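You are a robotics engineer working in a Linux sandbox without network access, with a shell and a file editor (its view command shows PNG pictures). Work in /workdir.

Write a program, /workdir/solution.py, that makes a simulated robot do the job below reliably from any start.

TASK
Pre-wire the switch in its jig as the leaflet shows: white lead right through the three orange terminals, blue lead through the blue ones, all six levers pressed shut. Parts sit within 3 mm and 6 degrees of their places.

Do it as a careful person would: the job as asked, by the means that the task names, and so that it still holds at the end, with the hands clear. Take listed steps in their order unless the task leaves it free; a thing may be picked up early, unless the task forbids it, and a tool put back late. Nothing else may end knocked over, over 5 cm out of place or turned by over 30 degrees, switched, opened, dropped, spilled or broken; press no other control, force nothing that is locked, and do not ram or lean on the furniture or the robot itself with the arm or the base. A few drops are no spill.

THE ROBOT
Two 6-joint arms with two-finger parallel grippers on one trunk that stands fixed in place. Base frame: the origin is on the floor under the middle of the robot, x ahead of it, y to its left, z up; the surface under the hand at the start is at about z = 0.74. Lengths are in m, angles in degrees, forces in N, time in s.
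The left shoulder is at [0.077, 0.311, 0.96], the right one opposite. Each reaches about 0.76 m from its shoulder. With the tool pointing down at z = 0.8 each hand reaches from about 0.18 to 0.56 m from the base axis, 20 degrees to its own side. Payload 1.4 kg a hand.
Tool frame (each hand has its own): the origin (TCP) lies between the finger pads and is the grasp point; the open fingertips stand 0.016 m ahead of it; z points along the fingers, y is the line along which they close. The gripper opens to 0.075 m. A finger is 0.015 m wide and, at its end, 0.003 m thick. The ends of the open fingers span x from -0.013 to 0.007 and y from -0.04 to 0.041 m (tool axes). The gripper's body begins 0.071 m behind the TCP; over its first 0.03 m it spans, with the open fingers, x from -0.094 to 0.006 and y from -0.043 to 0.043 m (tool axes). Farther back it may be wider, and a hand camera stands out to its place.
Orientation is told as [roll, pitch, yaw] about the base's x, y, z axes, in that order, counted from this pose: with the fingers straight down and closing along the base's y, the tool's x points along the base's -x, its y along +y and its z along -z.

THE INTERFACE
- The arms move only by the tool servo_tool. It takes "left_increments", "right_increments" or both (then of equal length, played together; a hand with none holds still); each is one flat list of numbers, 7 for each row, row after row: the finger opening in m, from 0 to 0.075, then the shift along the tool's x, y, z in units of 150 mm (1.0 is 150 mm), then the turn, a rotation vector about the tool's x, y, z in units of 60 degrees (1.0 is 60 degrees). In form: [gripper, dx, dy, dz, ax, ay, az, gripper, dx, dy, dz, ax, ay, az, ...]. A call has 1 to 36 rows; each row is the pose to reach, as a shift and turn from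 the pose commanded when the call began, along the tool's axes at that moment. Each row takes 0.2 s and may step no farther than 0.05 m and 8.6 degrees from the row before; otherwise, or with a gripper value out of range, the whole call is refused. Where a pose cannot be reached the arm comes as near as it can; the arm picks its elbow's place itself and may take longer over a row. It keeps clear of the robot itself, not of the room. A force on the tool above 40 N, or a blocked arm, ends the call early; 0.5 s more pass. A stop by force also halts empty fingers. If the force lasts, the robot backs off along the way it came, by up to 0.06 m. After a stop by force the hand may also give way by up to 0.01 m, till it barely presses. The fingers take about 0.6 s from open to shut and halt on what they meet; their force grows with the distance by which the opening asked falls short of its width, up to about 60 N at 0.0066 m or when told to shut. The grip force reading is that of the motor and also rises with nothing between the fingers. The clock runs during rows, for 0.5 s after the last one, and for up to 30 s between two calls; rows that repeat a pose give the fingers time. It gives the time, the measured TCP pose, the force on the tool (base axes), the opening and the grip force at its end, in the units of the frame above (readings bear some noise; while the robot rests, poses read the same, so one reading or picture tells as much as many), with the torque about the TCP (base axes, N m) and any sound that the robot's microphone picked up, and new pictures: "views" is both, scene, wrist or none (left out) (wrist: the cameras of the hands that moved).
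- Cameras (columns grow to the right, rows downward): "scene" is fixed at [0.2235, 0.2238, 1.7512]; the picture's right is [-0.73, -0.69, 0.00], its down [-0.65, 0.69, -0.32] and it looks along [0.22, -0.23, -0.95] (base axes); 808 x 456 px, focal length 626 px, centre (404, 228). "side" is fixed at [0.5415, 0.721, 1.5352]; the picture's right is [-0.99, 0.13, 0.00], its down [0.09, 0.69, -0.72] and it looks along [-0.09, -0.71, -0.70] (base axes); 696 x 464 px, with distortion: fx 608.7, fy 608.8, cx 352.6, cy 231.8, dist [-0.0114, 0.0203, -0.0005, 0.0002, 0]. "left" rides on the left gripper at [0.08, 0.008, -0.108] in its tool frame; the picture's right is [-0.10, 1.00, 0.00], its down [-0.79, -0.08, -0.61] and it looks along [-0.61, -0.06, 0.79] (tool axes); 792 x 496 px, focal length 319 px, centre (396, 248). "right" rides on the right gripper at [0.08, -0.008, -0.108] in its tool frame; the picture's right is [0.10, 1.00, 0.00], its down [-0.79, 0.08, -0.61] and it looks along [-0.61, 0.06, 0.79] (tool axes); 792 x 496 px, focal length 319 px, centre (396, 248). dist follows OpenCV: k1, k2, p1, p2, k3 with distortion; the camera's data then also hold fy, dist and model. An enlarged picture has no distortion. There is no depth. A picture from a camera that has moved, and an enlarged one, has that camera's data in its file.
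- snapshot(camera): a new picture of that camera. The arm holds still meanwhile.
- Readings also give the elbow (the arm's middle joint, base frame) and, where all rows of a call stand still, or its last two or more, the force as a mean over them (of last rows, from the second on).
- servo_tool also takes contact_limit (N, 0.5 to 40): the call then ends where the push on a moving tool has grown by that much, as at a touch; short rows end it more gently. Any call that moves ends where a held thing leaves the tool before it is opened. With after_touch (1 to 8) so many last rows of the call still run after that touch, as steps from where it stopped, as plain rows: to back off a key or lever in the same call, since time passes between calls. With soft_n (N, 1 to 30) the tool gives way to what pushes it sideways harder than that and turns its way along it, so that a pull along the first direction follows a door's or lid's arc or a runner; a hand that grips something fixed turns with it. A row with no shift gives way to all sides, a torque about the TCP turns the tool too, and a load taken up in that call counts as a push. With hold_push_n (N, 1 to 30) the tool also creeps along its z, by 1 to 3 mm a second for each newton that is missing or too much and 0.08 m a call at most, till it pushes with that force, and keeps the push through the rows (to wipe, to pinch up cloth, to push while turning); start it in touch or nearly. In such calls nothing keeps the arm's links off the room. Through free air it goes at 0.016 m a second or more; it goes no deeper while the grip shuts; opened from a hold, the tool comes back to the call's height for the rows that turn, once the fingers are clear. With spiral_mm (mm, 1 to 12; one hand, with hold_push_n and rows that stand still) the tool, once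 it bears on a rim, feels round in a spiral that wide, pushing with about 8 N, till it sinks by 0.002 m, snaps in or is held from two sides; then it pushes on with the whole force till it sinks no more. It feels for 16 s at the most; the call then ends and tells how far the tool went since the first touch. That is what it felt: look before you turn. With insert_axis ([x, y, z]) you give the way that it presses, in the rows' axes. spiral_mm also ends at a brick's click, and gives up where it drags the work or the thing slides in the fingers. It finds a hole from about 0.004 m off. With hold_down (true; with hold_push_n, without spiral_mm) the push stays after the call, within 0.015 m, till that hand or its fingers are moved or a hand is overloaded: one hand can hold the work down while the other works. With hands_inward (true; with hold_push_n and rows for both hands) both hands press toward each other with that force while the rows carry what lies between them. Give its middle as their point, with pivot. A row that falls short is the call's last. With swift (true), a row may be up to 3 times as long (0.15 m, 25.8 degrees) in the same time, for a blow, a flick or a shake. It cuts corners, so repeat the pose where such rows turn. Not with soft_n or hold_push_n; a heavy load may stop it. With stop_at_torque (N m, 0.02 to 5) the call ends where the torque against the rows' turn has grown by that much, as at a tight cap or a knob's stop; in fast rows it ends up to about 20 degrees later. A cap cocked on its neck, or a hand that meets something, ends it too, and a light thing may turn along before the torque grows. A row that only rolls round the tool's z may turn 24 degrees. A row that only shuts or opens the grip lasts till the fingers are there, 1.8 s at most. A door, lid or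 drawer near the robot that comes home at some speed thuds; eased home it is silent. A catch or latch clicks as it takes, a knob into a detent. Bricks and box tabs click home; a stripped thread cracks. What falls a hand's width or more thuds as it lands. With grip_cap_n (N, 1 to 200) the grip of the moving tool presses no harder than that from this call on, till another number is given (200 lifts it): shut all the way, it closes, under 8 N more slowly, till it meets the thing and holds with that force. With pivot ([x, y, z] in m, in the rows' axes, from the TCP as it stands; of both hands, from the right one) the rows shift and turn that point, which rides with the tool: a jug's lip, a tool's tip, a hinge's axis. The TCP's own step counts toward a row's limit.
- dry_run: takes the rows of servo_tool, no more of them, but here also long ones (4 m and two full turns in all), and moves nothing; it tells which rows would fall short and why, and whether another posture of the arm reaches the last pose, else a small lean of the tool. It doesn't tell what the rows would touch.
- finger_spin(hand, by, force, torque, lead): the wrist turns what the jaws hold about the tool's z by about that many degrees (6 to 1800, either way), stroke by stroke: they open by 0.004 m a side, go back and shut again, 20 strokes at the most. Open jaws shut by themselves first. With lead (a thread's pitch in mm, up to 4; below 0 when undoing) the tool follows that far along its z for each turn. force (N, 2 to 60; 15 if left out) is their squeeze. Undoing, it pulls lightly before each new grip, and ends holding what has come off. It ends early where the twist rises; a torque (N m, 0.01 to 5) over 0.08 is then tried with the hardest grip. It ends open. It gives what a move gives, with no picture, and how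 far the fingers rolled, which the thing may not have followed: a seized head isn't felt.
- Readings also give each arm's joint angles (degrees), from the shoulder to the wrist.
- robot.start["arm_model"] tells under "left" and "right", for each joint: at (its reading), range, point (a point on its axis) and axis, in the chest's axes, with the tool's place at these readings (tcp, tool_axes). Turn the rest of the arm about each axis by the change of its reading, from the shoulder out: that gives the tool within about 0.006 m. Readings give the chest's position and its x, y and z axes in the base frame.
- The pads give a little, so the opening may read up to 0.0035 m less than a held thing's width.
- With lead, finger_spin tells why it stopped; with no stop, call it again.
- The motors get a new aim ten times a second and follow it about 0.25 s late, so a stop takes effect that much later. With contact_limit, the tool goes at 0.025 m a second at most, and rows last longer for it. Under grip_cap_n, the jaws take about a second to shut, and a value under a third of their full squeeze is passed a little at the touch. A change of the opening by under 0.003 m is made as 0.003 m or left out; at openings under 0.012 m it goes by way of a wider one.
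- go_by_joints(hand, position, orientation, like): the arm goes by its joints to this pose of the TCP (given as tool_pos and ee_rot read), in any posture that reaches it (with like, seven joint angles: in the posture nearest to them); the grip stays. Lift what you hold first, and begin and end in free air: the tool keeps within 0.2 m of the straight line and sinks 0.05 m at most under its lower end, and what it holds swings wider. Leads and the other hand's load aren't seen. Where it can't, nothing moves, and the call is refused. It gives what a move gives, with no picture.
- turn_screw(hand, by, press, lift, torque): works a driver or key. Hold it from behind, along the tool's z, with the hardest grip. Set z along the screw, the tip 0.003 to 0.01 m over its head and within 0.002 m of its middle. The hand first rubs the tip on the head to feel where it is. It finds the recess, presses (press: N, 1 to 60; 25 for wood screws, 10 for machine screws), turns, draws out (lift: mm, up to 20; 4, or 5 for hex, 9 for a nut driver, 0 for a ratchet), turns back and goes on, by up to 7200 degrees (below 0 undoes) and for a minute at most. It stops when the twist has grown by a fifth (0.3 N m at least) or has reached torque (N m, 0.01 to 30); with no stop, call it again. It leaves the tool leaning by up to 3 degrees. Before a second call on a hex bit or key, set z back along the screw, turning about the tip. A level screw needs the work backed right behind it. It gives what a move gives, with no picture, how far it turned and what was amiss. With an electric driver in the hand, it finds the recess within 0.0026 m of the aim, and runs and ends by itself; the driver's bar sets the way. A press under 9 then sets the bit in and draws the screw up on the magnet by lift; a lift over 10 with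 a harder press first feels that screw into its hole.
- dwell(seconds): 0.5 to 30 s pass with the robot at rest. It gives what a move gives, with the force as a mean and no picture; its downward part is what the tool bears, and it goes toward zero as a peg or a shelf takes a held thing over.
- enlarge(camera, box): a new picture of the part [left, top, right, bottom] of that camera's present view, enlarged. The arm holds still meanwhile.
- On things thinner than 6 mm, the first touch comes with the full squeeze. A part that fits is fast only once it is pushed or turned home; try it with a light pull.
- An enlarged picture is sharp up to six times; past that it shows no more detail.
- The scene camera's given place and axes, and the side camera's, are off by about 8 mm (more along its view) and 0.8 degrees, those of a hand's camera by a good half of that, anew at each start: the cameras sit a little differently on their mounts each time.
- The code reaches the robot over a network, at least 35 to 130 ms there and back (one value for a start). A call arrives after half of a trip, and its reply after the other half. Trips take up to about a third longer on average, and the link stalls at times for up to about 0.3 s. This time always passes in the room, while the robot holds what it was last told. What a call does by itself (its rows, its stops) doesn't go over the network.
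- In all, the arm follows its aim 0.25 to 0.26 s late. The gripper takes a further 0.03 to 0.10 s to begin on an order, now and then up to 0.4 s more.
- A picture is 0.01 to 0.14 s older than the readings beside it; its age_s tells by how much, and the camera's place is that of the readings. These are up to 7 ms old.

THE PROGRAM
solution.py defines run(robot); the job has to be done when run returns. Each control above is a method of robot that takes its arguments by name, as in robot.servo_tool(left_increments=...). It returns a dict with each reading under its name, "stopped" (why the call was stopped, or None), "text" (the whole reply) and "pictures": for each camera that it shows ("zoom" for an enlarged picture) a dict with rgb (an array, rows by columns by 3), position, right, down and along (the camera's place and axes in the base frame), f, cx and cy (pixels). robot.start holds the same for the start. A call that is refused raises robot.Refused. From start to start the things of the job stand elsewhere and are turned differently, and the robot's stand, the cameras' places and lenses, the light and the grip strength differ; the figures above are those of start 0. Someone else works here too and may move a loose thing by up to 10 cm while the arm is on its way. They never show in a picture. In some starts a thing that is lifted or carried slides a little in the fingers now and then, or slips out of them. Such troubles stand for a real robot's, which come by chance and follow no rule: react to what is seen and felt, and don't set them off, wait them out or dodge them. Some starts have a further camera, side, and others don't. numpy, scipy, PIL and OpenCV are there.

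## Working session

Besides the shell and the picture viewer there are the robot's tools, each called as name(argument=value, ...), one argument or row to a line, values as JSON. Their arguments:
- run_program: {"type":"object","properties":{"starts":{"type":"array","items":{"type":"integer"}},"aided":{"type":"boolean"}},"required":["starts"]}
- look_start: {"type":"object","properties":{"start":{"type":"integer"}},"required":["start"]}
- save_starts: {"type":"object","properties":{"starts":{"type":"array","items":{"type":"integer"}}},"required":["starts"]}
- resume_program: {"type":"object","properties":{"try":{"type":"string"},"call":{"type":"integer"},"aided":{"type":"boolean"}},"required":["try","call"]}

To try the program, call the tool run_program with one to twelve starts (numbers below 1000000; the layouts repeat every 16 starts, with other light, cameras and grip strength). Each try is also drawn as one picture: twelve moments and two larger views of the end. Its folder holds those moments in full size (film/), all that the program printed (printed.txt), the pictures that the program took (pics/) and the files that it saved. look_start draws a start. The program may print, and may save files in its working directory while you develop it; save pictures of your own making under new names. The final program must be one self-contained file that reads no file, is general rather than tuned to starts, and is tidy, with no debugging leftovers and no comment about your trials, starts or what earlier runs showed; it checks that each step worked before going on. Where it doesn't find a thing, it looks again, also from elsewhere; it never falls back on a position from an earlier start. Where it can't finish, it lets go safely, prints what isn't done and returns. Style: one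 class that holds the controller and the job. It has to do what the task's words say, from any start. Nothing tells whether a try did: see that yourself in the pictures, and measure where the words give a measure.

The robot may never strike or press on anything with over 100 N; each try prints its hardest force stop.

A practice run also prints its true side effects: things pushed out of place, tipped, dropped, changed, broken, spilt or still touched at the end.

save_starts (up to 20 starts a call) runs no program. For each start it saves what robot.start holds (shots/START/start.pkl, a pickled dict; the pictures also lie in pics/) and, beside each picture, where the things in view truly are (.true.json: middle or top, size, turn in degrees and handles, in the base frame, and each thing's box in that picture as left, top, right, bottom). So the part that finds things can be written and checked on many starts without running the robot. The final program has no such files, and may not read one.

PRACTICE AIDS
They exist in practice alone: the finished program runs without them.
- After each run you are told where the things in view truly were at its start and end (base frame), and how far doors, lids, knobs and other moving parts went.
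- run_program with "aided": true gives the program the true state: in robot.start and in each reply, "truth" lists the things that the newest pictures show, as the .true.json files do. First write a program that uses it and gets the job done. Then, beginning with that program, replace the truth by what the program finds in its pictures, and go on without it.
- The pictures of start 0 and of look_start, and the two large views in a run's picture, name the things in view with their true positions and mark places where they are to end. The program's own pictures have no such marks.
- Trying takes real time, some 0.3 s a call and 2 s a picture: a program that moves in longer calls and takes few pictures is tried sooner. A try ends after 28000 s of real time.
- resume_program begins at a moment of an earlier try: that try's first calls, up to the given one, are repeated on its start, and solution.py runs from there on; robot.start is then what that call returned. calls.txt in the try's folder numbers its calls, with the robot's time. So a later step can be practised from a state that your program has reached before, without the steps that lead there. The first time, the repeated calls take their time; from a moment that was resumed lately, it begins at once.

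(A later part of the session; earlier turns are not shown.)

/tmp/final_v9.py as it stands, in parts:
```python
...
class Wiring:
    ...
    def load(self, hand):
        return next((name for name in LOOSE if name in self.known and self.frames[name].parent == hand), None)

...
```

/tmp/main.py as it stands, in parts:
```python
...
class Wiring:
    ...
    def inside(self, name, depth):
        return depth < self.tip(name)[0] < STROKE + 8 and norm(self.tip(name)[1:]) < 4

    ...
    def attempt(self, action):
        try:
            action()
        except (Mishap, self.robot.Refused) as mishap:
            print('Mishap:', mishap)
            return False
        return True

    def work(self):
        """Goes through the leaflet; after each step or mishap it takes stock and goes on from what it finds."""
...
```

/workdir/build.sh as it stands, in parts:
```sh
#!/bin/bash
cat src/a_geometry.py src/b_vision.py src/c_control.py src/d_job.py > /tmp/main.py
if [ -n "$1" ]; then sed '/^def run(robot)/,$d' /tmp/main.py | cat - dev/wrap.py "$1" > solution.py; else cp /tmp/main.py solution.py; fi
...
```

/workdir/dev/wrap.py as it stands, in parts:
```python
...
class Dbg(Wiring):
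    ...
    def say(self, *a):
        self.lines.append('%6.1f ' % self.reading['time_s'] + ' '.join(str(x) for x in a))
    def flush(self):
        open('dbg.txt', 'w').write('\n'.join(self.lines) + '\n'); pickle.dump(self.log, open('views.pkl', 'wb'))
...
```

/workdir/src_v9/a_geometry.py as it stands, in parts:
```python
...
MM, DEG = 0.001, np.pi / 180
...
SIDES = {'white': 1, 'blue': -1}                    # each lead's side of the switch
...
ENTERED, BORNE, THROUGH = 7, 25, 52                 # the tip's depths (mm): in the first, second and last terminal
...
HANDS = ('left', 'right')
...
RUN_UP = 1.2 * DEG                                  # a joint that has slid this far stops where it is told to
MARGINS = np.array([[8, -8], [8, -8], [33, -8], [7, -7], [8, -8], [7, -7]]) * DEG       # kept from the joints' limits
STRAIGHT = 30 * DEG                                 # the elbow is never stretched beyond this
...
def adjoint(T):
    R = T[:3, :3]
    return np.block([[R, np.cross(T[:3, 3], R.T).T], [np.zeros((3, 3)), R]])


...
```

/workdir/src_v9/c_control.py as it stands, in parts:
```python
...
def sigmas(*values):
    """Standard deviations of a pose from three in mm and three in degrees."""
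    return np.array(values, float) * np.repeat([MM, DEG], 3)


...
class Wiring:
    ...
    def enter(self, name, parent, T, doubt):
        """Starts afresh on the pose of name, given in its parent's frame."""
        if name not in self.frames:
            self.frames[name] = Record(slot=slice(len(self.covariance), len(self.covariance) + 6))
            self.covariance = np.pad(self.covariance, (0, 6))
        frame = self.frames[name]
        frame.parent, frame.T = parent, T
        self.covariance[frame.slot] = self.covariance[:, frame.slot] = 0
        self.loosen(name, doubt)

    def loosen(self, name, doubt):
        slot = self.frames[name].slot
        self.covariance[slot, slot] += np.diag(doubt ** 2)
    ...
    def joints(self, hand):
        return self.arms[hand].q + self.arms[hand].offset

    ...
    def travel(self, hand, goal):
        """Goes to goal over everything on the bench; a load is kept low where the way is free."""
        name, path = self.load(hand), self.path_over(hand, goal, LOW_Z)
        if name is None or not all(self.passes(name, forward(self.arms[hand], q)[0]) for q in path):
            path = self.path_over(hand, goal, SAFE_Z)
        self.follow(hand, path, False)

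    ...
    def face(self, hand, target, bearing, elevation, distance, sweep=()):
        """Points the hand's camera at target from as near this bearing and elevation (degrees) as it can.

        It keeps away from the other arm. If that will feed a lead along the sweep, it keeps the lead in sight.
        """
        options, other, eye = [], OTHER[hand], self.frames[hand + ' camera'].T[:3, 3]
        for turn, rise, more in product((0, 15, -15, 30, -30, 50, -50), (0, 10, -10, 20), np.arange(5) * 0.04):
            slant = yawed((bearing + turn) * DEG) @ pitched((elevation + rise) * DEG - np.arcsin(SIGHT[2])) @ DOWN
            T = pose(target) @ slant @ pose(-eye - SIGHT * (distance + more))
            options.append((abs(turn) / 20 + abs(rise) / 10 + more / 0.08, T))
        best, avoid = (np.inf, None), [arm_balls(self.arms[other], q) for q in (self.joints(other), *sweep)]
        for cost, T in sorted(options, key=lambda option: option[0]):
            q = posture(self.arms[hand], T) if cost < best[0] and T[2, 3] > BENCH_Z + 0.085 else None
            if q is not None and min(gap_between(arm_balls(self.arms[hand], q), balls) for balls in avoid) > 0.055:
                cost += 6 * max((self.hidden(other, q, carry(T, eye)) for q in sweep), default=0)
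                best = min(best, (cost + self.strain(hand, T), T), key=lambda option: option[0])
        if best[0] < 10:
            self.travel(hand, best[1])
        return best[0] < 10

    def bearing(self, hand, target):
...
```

```bash
cd /workdir && cat > dev/rise.py <<'EOF'
import sys, glob, pickle, re, numpy as np
sys.path.insert(0, '/tmp')
import final_v9 as S
from numpy.linalg import inv
for d in sorted(glob.glob('runs/0[456]*_start*')):
    try: L = pickle.load(open(d + '/views.pkl', 'rb'))
    except Exception: continue
    out = []
    for name in ('white', 'blue'):
        rows = [e for e in L if e['name'] == name and e['before']['parent'].get(name) in ('left', 'right')]
        if not rows: continue
        e = rows[-1]; t = e['after']['truth']
        if 'lever-terminal switch' not in t: continue
        hand = e['before']['parent'][name]
        nxt = [x for x in L if x['n'] > e['n']][:1]
        s = t['lever-terminal switch']; s2 = nxt[0]['after']['truth']['lever-terminal switch'] if nxt else s
        l = t[name + ' bridge lead']
        out.append('%s q3 %.0f lead z %.0f sw z %.0f tilt %d -> %.0f %d' % (name[0], e['after']['q'][hand][2] / S.DEG, l['centre'][2] * 1000, s['centre'][2] * 1000, s['tilt'], s2['centre'][2] * 1000, s2['tilt']))
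    if out: print(d[5:], ' | '.join(out))
EOF
python3 dev/rise.py
```

```text
042_start113 w q3 61 lead z 781 sw z 772 tilt 0 -> 772 0 | b q3 70 lead z 782 sw z 772 tilt 0 -> 772 0
042_start114 w q3 76 lead z 781 sw z 772 tilt 0 -> 772 0
043_start114 w q3 68 lead z 781 sw z 772 tilt 0 -> 772 0 | b q3 75 lead z 783 sw z 772 tilt 1 -> 772 0
045_start301 w q3 62 lead z 783 sw z 772 tilt 1 -> 772 0 | b q3 43 lead z 781 sw z 772 tilt 0 -> 772 0
045_start302 w q3 45 lead z 781 sw z 772 tilt 0 -> 772 0 | b q3 56 lead z 782 sw z 772 tilt 0 -> 772 0
045_start303 w q3 65 lead z 781 sw z 772 tilt 0 -> 772 0 | b q3 54 lead z 782 sw z 772 tilt 0 -> 772 0
045_start304 w q3 56 lead z 782 sw z 772 tilt 0 -> 772 0 | b q3 41 lead z 782 sw z 772 tilt 0 -> 772 0
045_start305 w q3 62 lead z 782 sw z 772 tilt 1 -> 772 0 | b q3 71 lead z 782 sw z 772 tilt 0 -> 772 0
045_start306 w q3 68 lead z 781 sw z 772 tilt 0 -> 772 0 | b q3 76 lead z 782 sw z 772 tilt 0 -> 772 0
045_start307 w q3 43 lead z 782 sw z 772 tilt 0 -> 772 0 | b q3 56 lead z 782 sw z 772 tilt 1 -> 772 0
045_start308 w q3 52 lead z 781 sw z 772 tilt 0 -> 772 0 | b q3 61 lead z 782 sw z 772 tilt 0 -> 772 0
045_start309 w q3 50 lead z 781 sw z 772 tilt 0 -> 772 0 | b q3 61 lead z 782 sw z 772 tilt 0 -> 772 0
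045_start310 w q3 61 lead z 782 sw z 772 tilt 0 -> 772 0 | b q3 48 lead z 782 sw z 772 tilt 0 -> 772 0
045_start311 w q3 56 lead z 782 sw z 772 tilt 0 -> 772 0 | b q3 44 lead z 782 sw z 772 tilt 0 -> 772 0
045_start312 w q3 40 lead z 787 sw z 776 tilt 2 -> 772 0 | b q3 50 lead z 783 sw z 772 tilt 1 -> 772 0
046_start309 w q3 51 lead z 781 sw z 772 tilt 1 -> 772 0 | b q3 61 lead z 782 sw z 772 tilt 0 -> 772 0
047_start301 w q3 58 lead z 782 sw z 772 tilt 0 -> 772 0 | b q3 45 lead z 782 sw z 772 tilt 1 -> 772 0
047_start302 w q3 46 lead z 781 sw z 772 tilt 0 -> 772 0 | b q3 56 lead z 782 sw z 772 tilt 0 -> 772 0
047_start309 w q3 50 lead z 781 sw z 772 tilt 0 -> 772 0 | b q3 61 lead z 782 sw z 772 tilt 0 -> 772 0
051_start408 w q3 59 lead z 777 sw z 780 tilt 50 -> 792 152
054_start303 w q3 64 lead z 781 sw z 772 tilt 0 -> 772 0 | b q3 53 lead z 782 sw z 772 tilt 0 -> 772 0
054_start308 w q3 50 lead z 783 sw z 773 tilt 1 -> 772 0 | b q3 59 lead z 782 sw z 772 tilt 1 -> 772 0
054_start310 w q3 61 lead z 781 sw z 772 tilt 0 -> 772 0 | b q3 48 lead z 782 sw z 772 tilt 0 -> 772 0
054_start402 w q3 68 lead z 782 sw z 772 tilt 0 -> 772 0 | b q3 77 lead z 782 sw z 772 tilt 0 -> 772 0
054_start408 w q3 40 lead z 781 sw z 772 tilt 0 -> 772 0 | b q3 54 lead z 782 sw z 772 tilt 0 -> 772 0
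054_start424 w q3 44 lead z 782 sw z 772 tilt 0 -> 772 0 | b q3 53 lead z 782 sw z 772 tilt 0 -> 772 0
055_start331 w q3 47 lead z 782 sw z 772 tilt 1 -> 772 0 | b q3 54 lead z 782 sw z 772 tilt 0 -> 772 0
055_start332 w q3 62 lead z 782 sw z 772 tilt 0 -> 772 0 | b q3 62 lead z 782 sw z 772 tilt 0 -> 772 0
055_start333 w q3 55 lead z 782 sw z 772 tilt 0 -> 772 0 | b q3 68 lead z 782 sw z 772 tilt 0 -> 772 0
055_start334 w q3 65 lead z 782 sw z 772 tilt 0 -> 772 0 | b q3 56 lead z 782 sw z 772 tilt 0 -> 772 0
055_start335 w q3 78 lead z 782 sw z 772 tilt 0 -> 772 0
055_start344 w q3 64 lead z 781 sw z 772 tilt 0 -> 772 0
056_start331 w q3 62 lead z 782 sw z 772 tilt 0 -> 772 0 | b q3 52 lead z 783 sw z 772 tilt 1 -> 772 0
056_start333 w q3 56 lead z 782 sw z 772 tilt 0 -> 772 0 | b q3 56 lead z 782 sw z 772 tilt 0 -> 772 0
056_start335 w q3 63 lead z 783 sw z 772 tilt 1 -> 772 0 | b q3 52 lead z 782 sw z 772 tilt 0 -> 772 0
056_start344 w q3 43 lead z 782 sw z 772 tilt 1 -> 772 0 | b q3 57 lead z 782 sw z 772 tilt 0 -> 772 0
057_start333 w q3 73 lead z 799 sw z 772 tilt 0 -> 772 0 | b q3 82 lead z 802 sw z 772 tilt 0 -> 772 0
057_start344 w q3 76 lead z 798 sw z 772 tilt 0 -> 772 0 | b q3 83 lead z 800 sw z 772 tilt 0 -> 772 0
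058_start333 w q3 57 lead z 782 sw z 772 tilt 0 -> 772 0 | b q3 66 lead z 782 sw z 772 tilt 0 -> 772 0
058_start344 w q3 42 lead z 782 sw z 772 tilt 0 -> 772 0 | b q3 52 lead z 785 sw z 774 tilt 5 -> 772 0
058_start346 w q3 57 lead z 782 sw z 772 tilt 0 -> 772 0 | b q3 48 lead z 782 sw z 772 tilt 0 -> 772 0
058_start347 w q3 63 lead z 782 sw z 772 tilt 0 -> 772 0 | b q3 53 lead z 782 sw z 772 tilt 0 -> 772 0
058_start348 w q3 52 lead z 782 sw z 772 tilt 0 -> 772 0 | b q3 64 lead z 781 sw z 772 tilt 0 -> 772 0
058_start350 w q3 66 lead z 782 sw z 772 tilt 0 -> 772 0 | b q3 56 lead z 782 sw z 772 tilt 0 -> 772 0
058_start351 w q3 61 lead z 782 sw z 772 tilt 0 -> 772 0 | b q3 53 lead z 782 sw z 772 tilt 0 -> 772 0
058_start352 w q3 55 lead z 782 sw z 772 tilt 0 -> 772 0 | b q3 63 lead z 782 sw z 772 tilt 0 -> 772 0
060_start518 w q3 60 lead z 782 sw z 772 tilt 0 -> 772 0 | b q3 47 lead z 782 sw z 772 tilt 0 -> 772 0
064_start520 w q3 41 lead z 782 sw z 772 tilt 1 -> 772 0 | b q3 55 lead z 782 sw z 772 tilt 0 -> 772 0
064_start521 w q3 32 lead z 787 sw z 776 tilt 3 -> 776 13 | b q3 54 lead z 782 sw z 772 tilt 1 -> 772 0
```

```bash
cd /workdir && awk '/STEP thread \(.white/,/STEP take_stock/' runs/045_start312/dbg.txt | grep -E "camera white|TIP|FEED|SLIDE" | cut -c1-200 | tail -12; echo; awk '/STEP thread \(.blue/,/STEP take_stock/' runs/058_start344/dbg.txt | grep -E "camera blue|TIP|FEED|SLIDE" | cut -c1-200 | tail -12; echo; grep -h "FEED False" runs/0[456]*/dbg.txt | wc -l;  grep -h "FEED True" runs/0[456]*/dbg.txt | wc -l; grep "FEED False" runs/0[456]*/dbg.txt | cut -c1-150
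```

```text
 135.0 v37 left camera white OK share 0.81 n 159 inn [ 0.12 -0.12 -0.03 -0.    0.1   0.07] sig [ 7.67  9.49 12.9   0.32  0.79  0.61] chi 0.4
 135.0 TIP [-2.95  0.39 -0.03] in switch: est [88.35 11.22 22.33] true [88. 12. 23.]
 137.4 v39 left camera white OK share 0.78 n 130 inn [-0.59 -0.55  0.69  0.01  0.    0.06] sig [ 7.14  9.47 12.9   0.3   1.26  1.15] chi 0.2
 137.4 TIP [10.92  0.06  0.83] in switch: est [74.48 10.93 23.17] true [74. 11. 24.]
 140.0 v41 left camera white OK share 0.71 n 95 inn [ 0.45  0.33 -0.57  0.    0.02  0.23] sig [ 6.41  9.45 12.92  0.28  1.45  1.27] chi 0.3
 140.0 TIP [28.66 -0.21  0.83] in switch: est [56.74 10.85 23.38] true [56. 11. 24.]
 142.5 v43 left camera white OK share 0.68 n 68 inn [-0.09 -0.06  0.06  0.    0.29  0.1 ] sig [ 5.75  9.4  12.95  0.27  1.59  1.35] chi 0.2
 142.5 TIP [45.13 -0.72  1.16] in switch: est [40.27 10.32 23.62] true [41. 11. 24.]
 145.2 v45 left camera white OK share 0.54 n 45 inn [-0.85 -1.49  2.57 -0.   -0.3   0.33] sig [ 5.13  9.57 12.87  0.27  1.7   1.42] chi 0.7
 145.2 TIP [54.93 -0.42  1.28] in switch: est [30.47 10.06 23.81] true [31. 10. 25.]
 145.2 FEED True (0, 0.3) from [-2.95  0.39 -0.03] to [54.93 -0.42  1.28]
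 150.7 v46 left camera white OK share 0.50 n 61 inn [ 0.34 -0.17 -0.65 -0.04  0.68 -1.28] sig [1.82 2.19 3.07 0.42 1.85 1.55] chi 1.6

 253.3 v64 left camera blue OK share 0.89 n 177 inn [-0.34 -0.62  0.97 -0.    0.1   0.06] sig [ 7.7   9.3  12.97  0.27  0.81  0.64] chi 0.3
 253.3 TIP [-3.48  0.23 -0.17] in switch: est [ 88.88 -10.67  22.28] true [ 89. -11.  22.]
 255.7 v66 left camera blue OK share 0.81 n 138 inn [-0.79 -0.8   0.81  0.    0.18  0.17] sig [ 7.13  9.31 12.95  0.26  1.26  1.16] chi 0.4
 255.7 TIP [11.24 -0.24  0.51] in switch: est [ 74.16 -11.08  23.09] true [ 74. -11.  23.]
 258.1 v68 left camera blue OK share 0.82 n 112 inn [-0.71 -1.49  1.98 -0.    0.35  0.26] sig [ 6.43  9.39 12.95  0.26  1.44  1.26] chi 0.4
 258.1 TIP [28.85  0.39 -0.09] in switch: est [ 56.55 -10.31  22.15] true [ 57. -11.  23.]
 260.5 v70 left camera blue OK share 0.89 n 95 inn [-1.46 -2.21  2.86  0.    0.32  0.2 ] sig [ 5.79  9.33 12.98  0.25  1.56  1.34] chi 0.4
 260.5 TIP [45.82 -0.03  0.23] in switch: est [ 39.58 -10.81  22.46] true [ 40. -12.  23.]
 262.9 v72 left camera blue OK share 0.79 n 73 inn [-1.97 -2.93  5.22 -0.   -0.02  0.17] sig [ 5.24  9.43 12.93  0.24  1.65  1.39] chi 1.2
 262.9 TIP [55.54 -1.07  1.77] in switch: est [ 29.86 -12.06  23.9 ] true [ 30. -10.  25.]
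 262.9 FEED True (0, 0.3) from [-3.48  0.23 -0.17] to [55.54 -1.07  1.77]
 268.0 v73 left camera blue OK share 0.88 n 121 inn [-0.82 -0.86  0.32  0.02  0.37 -0.35] sig [1.8  2.07 3.21 0.4  1.81 1.53] chi 1.1

15
86
runs/051_start408/dbg.txt: 385.1 FEED False (0, 0.3) from [-2.53 -0.64  1.22] to [-83.18  -2.96  -9.07]
runs/054_start408/dbg.txt: 125.2 FEED False (0, 0.3) from [-2.86 -0.06  0.56] to [-9.43 -0.14 -3.3 ]
runs/055_start344/dbg.txt: 171.5 FEED False (0, 0.3) from [-3.41  0.69  1.13] to [-10.94  -2.2   -3.32]
runs/056_start344/dbg.txt: 180.2 FEED False (0, 0.3) from [-2.07 -0.26 -0.02] to [-10.2   -0.16  -2.75]
runs/056_start344/dbg.txt: 266.7 FEED False (0, 0.3) from [11.53 -0.12  0.88] to [39.74  0.39 -1.76]
runs/056_start344/dbg.txt: 273.4 FEED False (0, 0.8) from [39.74  0.39 -1.76] to [40.01  1.22 -2.16]
runs/056_start344/dbg.txt: 280.1 FEED False (0.7, 0.3) from [40.01  1.22 -2.16] to [42.1   1.92  0.52]
runs/056_start344/dbg.txt: 284.6 FEED False (-0.7, 0.3) from [42.1   1.92  0.52] to [41.9   1.74  0.37]
runs/056_start344/dbg.txt: 291.0 FEED False (0, -0.3) from [41.9   1.74  0.37] to [40.38  1.53 -2.25]
runs/056_start344/dbg.txt: 297.4 FEED False (0, 1.3) from [40.38  1.53 -2.25] to [36.62  1.12 -0.59]
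runs/056_start344/dbg.txt: 486.2 FEED False (0, 0.3) from [-2.53 -0.37  0.91] to [-11.36  -0.41  -3.65]
runs/058_start346/dbg.txt: 116.4 FEED False (0, 0.3) from [-1.69  0.04  0.07] to [-8.64  0.34 -2.59]
runs/058_start351/dbg.txt: 117.1 FEED False (0, 0.3) from [-3.47  0.47  0.09] to [-7.84 -0.42 -4.63]
runs/064_start520/dbg.txt: 134.3 FEED False (0, 0.3) from [-3.02  0.68  0.41] to [-8.44  0.15  0.13]
runs/064_start521/dbg.txt: 118.4 FEED False (0, 0.3) from [-2.24 -0.01  0.37] to [19.92  0.85  3.89]
```

```bash
cd /workdir && cat > solution.py <<'EOF'
def run(robot):
    print(robot.start['text'])
EOF
```

```text
(no output)
```

resume_program(
  try="runs/063_start520",
  call=157,
)

```text
start 520: the program ran to its end; ended at 265 s after 0 calls; force stops 0; side effects: bridge blue is still touched; picture: runs/068_start520/film.png
truly, at the start (base frame, m): lever-terminal switch middle [0.496, 0.293, 0.754], turned 73.0 degrees; white bridge lead middle [0.502, -0.09, 0.765], turned -90.0 degrees; blue bridge lead middle [0.458, -0.09, 0.765], turned -90.0 degrees; grey bell push module middle [0.47, 0.49, 0.757], turned -90.0 degrees; white socket module middle [0.47, 0.435, 0.757], turned -90.0 degrees; cream switch module middle [0.47, 0.38, 0.757], turned -90.0 degrees; first orange terminal lever middle [0.493, 0.315, 0.776], turned to 60.0 degrees (shut 0.0, open 60.0); second orange terminal lever middle [0.487, 0.296, 0.776], turned to 60.0 degrees (shut 0.0, open 60.0); red pigtail middle [0.561, 0.484, 0.788], turned -90.0 degrees; brown pigtail middle [0.561, 0.453, 0.788], turned -90.0 degrees; third orange terminal lever middle [0.481, 0.277, 0.776], turned to 60.0 degrees (shut 0.0, open 60.0); white pigtail middle [0.562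, 0.418, 0.788], turned -90.0 degrees; first blue terminal lever middle [0.511, 0.309, 0.776], turned to 60.0 degrees (shut 0.0, open 60.0); second blue terminal lever middle [0.505, 0.291, 0.776], turned to 60.0 degrees (shut 0.0, open 60.0); third blue terminal lever middle [0.499, 0.272, 0.776], turned to 60.0 degrees (shut 0.0, open 60.0); blue pigtail middle [0.597, 0.484, 0.788], turned -90.0 degrees
truly, at the end (base frame, m): lever-terminal switch middle [0.524, 0.101, 0.772], turned -90.0 degrees; white bridge lead middle [0.535, 0.07, 0.781], turned -91.0 degrees; blue bridge lead middle [0.51, -0.015, 0.802], turned -89.0 degrees; first blue terminal lever middle [0.515, 0.081, 0.794], turned to 60.0 degrees (shut 0.0, open 60.0); first orange terminal lever middle [0.538, 0.081, 0.787], turned to 0.0 degrees (shut 0.0, open 60.0); second blue terminal lever middle [0.515, 0.101, 0.794], turned to 60.0 degrees (shut 0.0, open 60.0); second orange terminal lever middle [0.538, 0.101, 0.787], turned to 0.0 degrees (shut 0.0, open 60.0); third blue terminal lever middle [0.515, 0.12, 0.794], turned to 60.0 degrees (shut 0.0, open 60.0); third orange terminal lever middle [0.538, 0.12, 0.787], turned to 0.0 degrees (shut 0.0, open 60.0); cream switch module middle [0.47, 0.38, 0.757], turned -90.0 degrees; triple switch leaflet middle [0.838, 0.082, 0.873], turned -89.0 degrees; white socket module middle [0.47, 0.435, 0.757], turned -90.0 degrees; grey bell push module middle [0.47, 0.49, 0.757], turned -90.0 degrees; white pigtail middle [0.562, 0.418, 0.788], turned -90.0 degrees; yellow pigtail middle [0.598, 0.386, 0.788], turned -90.0 degrees; brown pigtail middle [0.561, 0.453, 0.788], turned -90.0 degrees
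truly, parts that move: first orange terminal lever turns from 0 (shut) to 60 (open) degrees: 60 at the start, 0 to 60 on the way, 0 at the end; second orange terminal lever turns from 0 (shut) to 60 (open) degrees: 60 at the start, 0 to 60 on the way, 0 at the end; third orange terminal lever turns from 0 (shut) to 60 (open) degrees: 60 at the start, 0 to 60 on the way, 0 at the end; first blue terminal lever turns from 0 (shut) to 60 (open) degrees: 60 at the start, 59.6 to 60 on the way, 60 at the end; second blue terminal lever turns from 0 (shut) to 60 (open) degrees: 60 at the start, 60 to 60 on the way, 60 at the end; third blue terminal lever turns from 0 (shut) to 60 (open) degrees: 60 at the start, 60 to 60 on the way, 60 at the end
time_s: 264.6
left_tool_pos: [0.2595, 0.201, 0.9346]
left_ee_rot: [3.6, -38.6, -18.6]
left_contact_force: [0.2, 0.7, 0.5]
left_wrist_torque: [0.04, 0.04, -0.03]
left_gripper_width: 0.0168
left_grasp_force: 0.0
left_joint angles: [33.6, -37.0, 0.0, 145.3, 35.0, 102.9, 12.0]
left_elbow: [-0.0561, 0.3768, 1.171]
left hand out of reach, approached as far as the arm can: row 12 (row 12: the arm would meet the robot's body; short by 0.023 m and 5.0 degrees)
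right_tool_pos: [0.5039, -0.043, 0.8132]
right_ee_rot: [-29.9, -1.7, 89.5]
right_contact_force: [-0.1, -0.8, -0.2]
right_wrist_torque: [0.03, 0.01, 0.01]
right_gripper_width: 0.0032
right_grasp_force: 5.7
right_joint angles: [39.5, 46.8, 0.0, 84.0, 24.5, 107.5, -53.4]
right_elbow: [0.224, -0.1649, 1.1409]
left joints allow a turn about the tool's z of: [0.0, -110.0]
chest position: [0.0, -0.0001, 0.9601]
chest axes: [[1.0, 0.0, 0.0], [0.0, 1.0, 0.0], [0.0, 0.0, 1.0]]
```

```bash
cd /workdir && python3 - <<'EOF'
import re
def sub(path, old, new):
    s = open(path).read(); assert s.count(old) == 1, (path, old); open(path, 'w').write(s.replace(old, new))
sub('src/a_geometry.py', "[[8, -8], [8, -8], [33, -8], [7, -7], [8, -8], [7, -7]]) * DEG       # kept", "[[8, -8], [8, -8], [33, -25], [7, -7], [8, -8], [7, -7]]) * DEG      # kept")
sub('src/c_control.py', """        if best[0] < 10:
            self.travel(hand, best[1])
        return best[0] < 10
""", """        return best[0] < 10 and self.attempt(partial(self.travel, hand, best[1]))
""")
sub('src/c_control.py', """        frame = self.frames[name]
        if frame.parent in HANDS:
            spread = adjoint(inv(frame.T)) * sigmas(4, .2, 4, .3, 8, .3)
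            return spread @ spread.T
        if frame.parent == 'switch':
            return np.diag(sigmas(5, .3, .3, 0, .5, .5) ** 2)
""", """        frame = self.frames[name]
        if frame.parent == 'switch' or (frame.parent in HANDS and name in SIDES and self.inside(name, BORNE)):
            return np.diag(sigmas(5, .3, .3, 0, .5, .5) ** 2)
        if frame.parent in HANDS:
            spread = adjoint(inv(frame.T)) * sigmas(4, .2, 4, .3, 8, .3)
            return spread @ spread.T
""")
EOF
cat > dev/short.py <<'EOF'
class X(Dbg):
    def face(self, hand, target, bearing, elevation, distance, sweep=()):
        ok = super().face(hand, target, bearing, elevation, distance, sweep)
        self.say('FACE', hand, ok, round(bearing), elevation, self.joints(hand) / DEG); return ok
def run(robot):
    w = X(robot)
    try: w.work()
    finally: w.flush()
EOF
./build.sh dev/short.py; cat dev/sum.sh; cat dev/verdict.py | head -40
```

```text
#!/bin/bash
for r in "$@"; do echo "== $r $(tail -1 $r/calls.txt)"; grep -a "MISHAP\|SLIDE\|FIND\|FAIL\|WRONG\|FEED False\|detour\|STAGED\|out of reach" $r/dbg.txt | sed 's/ inn .*//' | cut -c1-${W:-130} | head -${N:-14}; done
exec(open('/workdir/dev/off.py').read())
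for run in sys.argv[1:]:
    tr = load(run)[-1]['after']['truth']; s = tr['lever-terminal switch']; S = pose(s['centre']) @ yawed(s['yaw'] * DEG)
    print(run[5:], s['centre'], s['yaw'], s['tilt'], *[carry(inv(S), tr[n + ' bridge lead']['centre']) * 1000 for n in SIDES], [round(t['now']) for n, t in tr.items() if 'terminal lever' in n])
```

run_program(
  starts=[520,521,536,537,312],
  aided=true,
)

```text
start 520: the program ran to its end; ended at 387 s after 235 calls; force stops 0; side effects: none; picture: runs/069_start520/film.png
truly, at the start (base frame, m): lever-terminal switch middle [0.496, 0.293, 0.754], turned 73.0 degrees; white bridge lead middle [0.502, -0.09, 0.765], turned -90.0 degrees; blue bridge lead middle [0.458, -0.09, 0.765], turned -90.0 degrees; grey bell push module middle [0.47, 0.49, 0.757], turned -90.0 degrees; white socket module middle [0.47, 0.435, 0.757], turned -90.0 degrees; cream switch module middle [0.47, 0.38, 0.757], turned -90.0 degrees; first orange terminal lever middle [0.493, 0.315, 0.776], turned to 60.0 degrees (shut 0.0, open 60.0); second orange terminal lever middle [0.487, 0.296, 0.776], turned to 60.0 degrees (shut 0.0, open 60.0); red pigtail middle [0.561, 0.484, 0.788], turned -90.0 degrees; brown pigtail middle [0.561, 0.453, 0.788], turned -90.0 degrees; third orange terminal lever middle [0.481, 0.277, 0.776], turned to 60.0 degrees (shut 0.0, open 60.0); white pigtail middle [0.562, 0.418, 0.788], turned -90.0 degrees; first blue terminal lever middle [0.511, 0.309, 0.776], turned to 60.0 degrees (shut 0.0, open 60.0); second blue terminal lever middle [0.505, 0.291, 0.776], turned to 60.0 degrees (shut 0.0, open 60.0); third blue terminal lever middle [0.499, 0.272, 0.776], turned to 60.0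 degrees (shut 0.0, open 60.0); blue pigtail middle [0.597, 0.484, 0.788], turned -90.0 degrees
truly, at the end (base frame, m): lever-terminal switch middle [0.525, 0.101, 0.772], turned -91.0 degrees; white bridge lead middle [0.536, 0.07, 0.781], turned -91.0 degrees; blue bridge lead middle [0.513, 0.07, 0.781], turned -91.0 degrees; white socket module middle [0.47, 0.435, 0.757], turned -90.0 degrees; grey bell push module middle [0.47, 0.49, 0.757], turned -90.0 degrees; cream switch module middle [0.47, 0.38, 0.757], turned -90.0 degrees; brown pigtail middle [0.561, 0.453, 0.788], turned -90.0 degrees; red pigtail middle [0.561, 0.484, 0.788], turned -90.0 degrees; white pigtail middle [0.562, 0.418, 0.788], turned -90.0 degrees; green pigtail middle [0.597, 0.45, 0.788], turned -90.0 degrees; blue pigtail middle [0.597, 0.484, 0.788], turned -90.0 degrees; black pigtail middle [0.598, 0.418, 0.788], turned -90.0 degrees; yellow pigtail middle [0.598, 0.386, 0.788], turned -90.0 degrees
truly, parts that move: first orange terminal lever turns from 0 (shut) to 60 (open) degrees: 60 at the start, 0 to 60 on the way, -0 at the end; second orange terminal lever turns from 0 (shut) to 60 (open) degrees: 60 at the start, 0 to 60 on the way, -0 at the end; third orange terminal lever turns from 0 (shut) to 60 (open) degrees: 60 at the start, 0 to 60 on the way, 0 at the end; first blue terminal lever turns from 0 (shut) to 60 (open) degrees: 60 at the start, 0 to 60 on the way, 0 at the end; second blue terminal lever turns from 0 (shut) to 60 (open) degrees: 60 at the start, 0 to 60 on the way, 0 at the end; third blue terminal lever turns from 0 (shut) to 60 (open) degrees: 60 at the start, 0 to 60 on the way, 0.1 at the end

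start 521: the program ran to its end; ended at 477 s after 285 calls; force stops 0; side effects: none; picture: runs/069_start521/film.png
truly, at the start (base frame, m): lever-terminal switch middle [0.502, 0.3, 0.754], turned 178.0 degrees; white bridge lead middle [0.452, -0.09, 0.765], turned -90.0 degrees; blue bridge lead middle [0.408, -0.09, 0.765], turned -90.0 degrees; grey bell push module middle [0.42, 0.49, 0.757], turned -90.0 degrees; white socket module middle [0.42, 0.435, 0.757], turned -90.0 degrees; cream switch module middle [0.42, 0.38, 0.757], turned -90.0 degrees; red pigtail middle [0.511, 0.484, 0.788], turned -90.0 degrees; brown pigtail middle [0.512, 0.452, 0.788], turned -90.0 degrees; white pigtail middle [0.512, 0.418, 0.788], turned -90.0 degrees; first blue terminal lever middle [0.482, 0.31, 0.776], turned to 60.0 degrees (shut 0.0, open 60.0); blue pigtail middle [0.547, 0.483, 0.788], turned -90.0 degrees; green pigtail middle [0.547, 0.45, 0.788], turned -90.0 degrees; first orange terminal lever middle [0.482, 0.291, 0.776], turned to 60.0 degrees (shut 0.0, open 60.0); black pigtail middle [0.548, 0.418, 0.788], turned -90.0 degrees; second blue terminal lever middle [0.502, 0.309, 0.776], turned to 60.0 degrees (shut 0.0, open 60.0); yellow pigtail middle [0.548, 0.386, 0.788], turned -90.0 degrees
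truly, at the end (base frame, m): lever-terminal switch middle [0.476, 0.101, 0.772], turned -90.0 degrees; white bridge lead middle [0.486, 0.07, 0.781], turned -91.0 degrees; blue bridge lead middle [0.465, 0.07, 0.781], turned -89.0 degrees; white socket module middle [0.42, 0.435, 0.757], turned -90.0 degrees; grey bell push module middle [0.42, 0.49, 0.757], turned -90.0 degrees; cream switch module middle [0.42, 0.38, 0.757], turned -90.0 degrees; brown pigtail middle [0.512, 0.452, 0.788], turned -90.0 degrees; red pigtail middle [0.511, 0.484, 0.788], turned -90.0 degrees; white pigtail middle [0.512, 0.418, 0.788], turned -90.0 degrees; green pigtail middle [0.547, 0.45, 0.788], turned -90.0 degrees; blue pigtail middle [0.547, 0.483, 0.788], turned -90.0 degrees; black pigtail middle [0.548, 0.418, 0.788], turned -90.0 degrees; yellow pigtail middle [0.548, 0.386, 0.788], turned -90.0 degrees; third blue terminal lever middle [0.462, 0.12, 0.787], turned to 0.0 degrees (shut 0.0, open 60.0); third orange terminal lever middle [0.489, 0.12, 0.787], turned to -0.0 degrees (shut 0.0, open 60.0); second blue terminal lever middle [0.462, 0.101, 0.787], turned to 0.0 degrees (shut 0.0, open 60.0)
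truly, parts that move: first blue terminal lever turns from 0 (shut) to 60 (open) degrees: 60 at the start, 0 to 60 on the way, -0 at the end; first orange terminal lever turns from 0 (shut) to 60 (open) degrees: 60 at the start, 0 to 60 on the way, -0 at the end; second blue terminal lever turns from 0 (shut) to 60 (open) degrees: 60 at the start, 0 to 60 on the way, 0 at the end; second orange terminal lever turns from 0 (shut) to 60 (open) degrees: 60 at the start, 0 to 60 on the way, -0 at the end; third orange terminal lever turns from 0 (shut) to 60 (open) degrees: 60 at the start, 0 to 60 on the way, -0 at the end; third blue terminal lever turns from 0 (shut) to 60 (open) degrees: 60 at the start, 0 to 60 on the way, 0 at the end

start 536: the program ran to its end; ended at 375 s after 235 calls; force stops 0; side effects: none; picture: runs/069_start536/film.png
truly, at the start (base frame, m): lever-terminal switch middle [0.496, 0.293, 0.754], turned 73.0 degrees; white bridge lead middle [0.502, -0.09, 0.765], turned -90.0 degrees; blue bridge lead middle [0.458, -0.09, 0.765], turned -90.0 degrees; grey bell push module middle [0.47, 0.49, 0.757], turned -90.0 degrees; white socket module middle [0.47, 0.435, 0.757], turned -90.0 degrees; cream switch module middle [0.47, 0.38, 0.757], turned -90.0 degrees; first orange terminal lever middle [0.493, 0.315, 0.776], turned to 60.0 degrees (shut 0.0, open 60.0); second orange terminal lever middle [0.487, 0.296, 0.776], turned to 60.0 degrees (shut 0.0, open 60.0); red pigtail middle [0.561, 0.484, 0.788], turned -90.0 degrees; brown pigtail middle [0.561, 0.453, 0.788], turned -90.0 degrees; third orange terminal lever middle [0.481, 0.277, 0.776], turned to 60.0 degrees (shut 0.0, open 60.0); white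 pigtail middle [0.562, 0.418, 0.788], turned -90.0 degrees; first blue terminal lever middle [0.511, 0.309, 0.776], turned to 60.0 degrees (shut 0.0, open 60.0); second blue terminal lever middle [0.505, 0.291, 0.776], turned to 60.0 degrees (shut 0.0, open 60.0); third blue terminal lever middle [0.499, 0.272, 0.776], turned to 60.0 degrees (shut 0.0, open 60.0); blue pigtail middle [0.597, 0.484, 0.788], turned -90.0 degrees
truly, at the end (base frame, m): lever-terminal switch middle [0.525, 0.101, 0.772], turned -90.0 degrees; white bridge lead middle [0.536, 0.07, 0.781], turned -91.0 degrees; blue bridge lead middle [0.514, 0.07, 0.781], turned -91.0 degrees; white socket module middle [0.47, 0.435, 0.757], turned -90.0 degrees; grey bell push module middle [0.47, 0.49, 0.757], turned -90.0 degrees; cream switch module middle [0.47, 0.38, 0.757], turned -90.0 degrees; brown pigtail middle [0.561, 0.453, 0.788], turned -90.0 degrees; red pigtail middle [0.561, 0.484, 0.788], turned -90.0 degrees; white pigtail middle [0.562, 0.418, 0.788], turned -90.0 degrees; green pigtail middle [0.597, 0.45, 0.788], turned -90.0 degrees; blue pigtail middle [0.597, 0.484, 0.788], turned -90.0 degrees; black pigtail middle [0.598, 0.418, 0.788], turned -90.0 degrees; yellow pigtail middle [0.598, 0.386, 0.788], turned -90.0 degrees; third blue terminal lever middle [0.512, 0.12, 0.787], turned to 0.0 degrees (shut 0.0, open 60.0)
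truly, parts that move: first orange terminal lever turns from 0 (shut) to 60 (open) degrees: 60 at the start, 0 to 60 on the way, -0 at the end; second orange terminal lever turns from 0 (shut) to 60 (open) degrees: 60 at the start, 0 to 60 on the way, -0 at the end; third orange terminal lever turns from 0 (shut) to 60 (open) degrees: 60 at the start, 0 to 60 on the way, 0 at the end; first blue terminal lever turns from 0 (shut) to 60 (open) degrees: 60 at the start, 0 to 60 on the way, 0 at the end; second blue terminal lever turns from 0 (shut) to 60 (open) degrees: 60 at the start, 0 to 60 on the way, 0 at the end; third blue terminal lever turns from 0 (shut) to 60 (open) degrees: 60 at the start, 0 to 60 on the way, 0 at the end

start 537: the program ran to its end; ended at 415 s after 258 calls; force stops 0; side effects: none; picture: runs/069_start537/film.png
truly, at the start (base frame, m): lever-terminal switch middle [0.501, 0.3, 0.754], turned 178.0 degrees; white bridge lead middle [0.452, -0.09, 0.765], turned -90.0 degrees; blue bridge lead middle [0.408, -0.09, 0.765], turned -90.0 degrees; grey bell push module middle [0.42, 0.49, 0.757], turned -90.0 degrees; white socket module middle [0.42, 0.435, 0.757], turned -90.0 degrees; cream switch module middle [0.42, 0.38, 0.757], turned -90.0 degrees; red pigtail middle [0.511, 0.484, 0.788], turned -90.0 degrees; brown pigtail middle [0.511, 0.452, 0.788], turned -90.0 degrees; white pigtail middle [0.512, 0.418, 0.788], turned -90.0 degrees; first blue terminal lever middle [0.482, 0.31, 0.776], turned to 60.0 degrees (shut 0.0, open 60.0); blue pigtail middle [0.547, 0.484, 0.788], turned -90.0 degrees; green pigtail middle [0.547, 0.45, 0.788], turned -90.0 degrees; first orange terminal lever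 middle [0.482, 0.291, 0.776], turned to 60.0 degrees (shut 0.0, open 60.0); black pigtail middle [0.548, 0.418, 0.788], turned -90.0 degrees; second blue terminal lever middle [0.502, 0.309, 0.776], turned to 60.0 degrees (shut 0.0, open 60.0); yellow pigtail middle [0.548, 0.386, 0.788], turned -90.0 degrees
truly, at the end (base frame, m): lever-terminal switch middle [0.475, 0.1, 0.772], turned -90.0 degrees; white bridge lead middle [0.486, 0.069, 0.781], turned -91.0 degrees; blue bridge lead middle [0.464, 0.069, 0.781], turned -91.0 degrees; white socket module middle [0.42, 0.435, 0.757], turned -90.0 degrees; grey bell push module middle [0.42, 0.49, 0.757], turned -90.0 degrees; cream switch module middle [0.42, 0.38, 0.757], turned -90.0 degrees; brown pigtail middle [0.511, 0.452, 0.788], turned -90.0 degrees; white pigtail middle [0.512, 0.418, 0.788], turned -90.0 degrees; red pigtail middle [0.511, 0.484, 0.788], turned -90.0 degrees; green pigtail middle [0.547, 0.45, 0.788], turned -90.0 degrees; black pigtail middle [0.548, 0.418, 0.788], turned -90.0 degrees; blue pigtail middle [0.547, 0.484, 0.788], turned -90.0 degrees; yellow pigtail middle [0.548, 0.386, 0.788], turned -90.0 degrees; third blue terminal lever middle [0.462, 0.12, 0.787], turned to 0.0 degrees (shut 0.0, open 60.0); third orange terminal lever middle [0.489, 0.12, 0.787], turned to 0.0 degrees (shut 0.0, open 60.0); second blue terminal lever middle [0.462, 0.1, 0.787], turned to 0.0 degrees (shut 0.0, open 60.0)
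truly, parts that move: first blue terminal lever turns from 0 (shut) to 60 (open) degrees: 60 at the start, 0 to 60 on the way, 0 at the end; first orange terminal lever turns from 0 (shut) to 60 (open) degrees: 60 at the start, 0 to 60 on the way, -0 at the end; second blue terminal lever turns from 0 (shut) to 60 (open) degrees: 60 at the start, 0 to 60 on the way, 0 at the end; second orange terminal lever turns from 0 (shut) to 60 (open) degrees: 60 at the start, 0 to 60 on the way, -0 at the end; third orange terminal lever turns from 0 (shut) to 60 (open) degrees: 60 at the start, 0 to 60 on the way, 0 at the end; third blue terminal lever turns from 0 (shut) to 60 (open) degrees: 60 at the start, 0 to 60 on the way, 0 at the end

start 312: the program ran to its end; ended at 537 s after 356 calls; force stops 0; side effects: none; picture: runs/069_start312/film.png
truly, at the start (base frame, m): lever-terminal switch middle [0.496, 0.293, 0.754], turned 73.0 degrees; white bridge lead middle [0.502, -0.09, 0.765], turned -90.0 degrees; blue bridge lead middle [0.458, -0.09, 0.765], turned -90.0 degrees; third orange terminal lever middle [0.482, 0.277, 0.776], turned to 60.0 degrees (shut 0.0, open 60.0); second orange terminal lever middle [0.487, 0.296, 0.776], turned to 60.0 degrees (shut 0.0, open 60.0); third blue terminal lever middle [0.5, 0.272, 0.776], turned to 60.0 degrees (shut 0.0, open 60.0); first orange terminal lever middle [0.493, 0.315, 0.776], turned to 60.0 degrees (shut 0.0, open 60.0); second blue terminal lever middle [0.505, 0.29, 0.776], turned to 60.0 degrees (shut 0.0, open 60.0); first blue terminal lever middle [0.511, 0.309, 0.776], turned to 60.0 degrees (shut 0.0, open 60.0); cream switch module middle [0.47, 0.38, 0.757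], turned -90.0 degrees; white socket module middle [0.47, 0.435, 0.757], turned -90.0 degrees; white pigtail middle [0.562, 0.418, 0.788], turned -90.0 degrees; yellow pigtail middle [0.598, 0.386, 0.788], turned -90.0 degrees; brown pigtail middle [0.562, 0.452, 0.788], turned -90.0 degrees; grey bell push module middle [0.47, 0.49, 0.757], turned -90.0 degrees; black pigtail middle [0.598, 0.418, 0.788], turned -90.0 degrees
truly, at the end (base frame, m): lever-terminal switch middle [0.525, 0.1, 0.772], turned -91.0 degrees; white bridge lead middle [0.536, 0.07, 0.781], turned -90.0 degrees; blue bridge lead middle [0.514, 0.07, 0.781], turned -91.0 degrees; white socket module middle [0.47, 0.435, 0.757], turned -90.0 degrees; grey bell push module middle [0.47, 0.49, 0.757], turned -90.0 degrees; cream switch module middle [0.47, 0.38, 0.757], turned -90.0 degrees; brown pigtail middle [0.562, 0.452, 0.788], turned -90.0 degrees; red pigtail middle [0.561, 0.484, 0.788], turned -90.0 degrees; white pigtail middle [0.562, 0.418, 0.788], turned -90.0 degrees; green pigtail middle [0.597, 0.45, 0.788], turned -90.0 degrees; blue pigtail middle [0.597, 0.483, 0.788], turned -90.0 degrees; black pigtail middle [0.598, 0.418, 0.788], turned -90.0 degrees; yellow pigtail middle [0.598, 0.386, 0.788], turned -90.0 degrees; third blue terminal lever middle [0.512, 0.12, 0.787], turned to 0.0 degrees (shut 0.0, open 60.0)
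truly, parts that move: third orange terminal lever turns from 0 (shut) to 60 (open) degrees: 60 at the start, 0 to 60 on the way, -0 at the end; second orange terminal lever turns from 0 (shut) to 60 (open) degrees: 60 at the start, 0 to 60 on the way, -0 at the end; third blue terminal lever turns from 0 (shut) to 60 (open) degrees: 60 at the start, 0 to 60 on the way, 0 at the end; first orange terminal lever turns from 0 (shut) to 60 (open) degrees: 60 at the start, 0 to 60 on the way, -0 at the end; second blue terminal lever turns from 0 (shut) to 60 (open) degrees: 60 at the start, 0 to 60 on the way, 0 at the end; first blue terminal lever turns from 0 (shut) to 60 (open) degrees: 60 at the start, 0 to 60 on the way, 0 at the end
Mishap: the white lead keeps catching
Mishap: the white lead keeps catching
```

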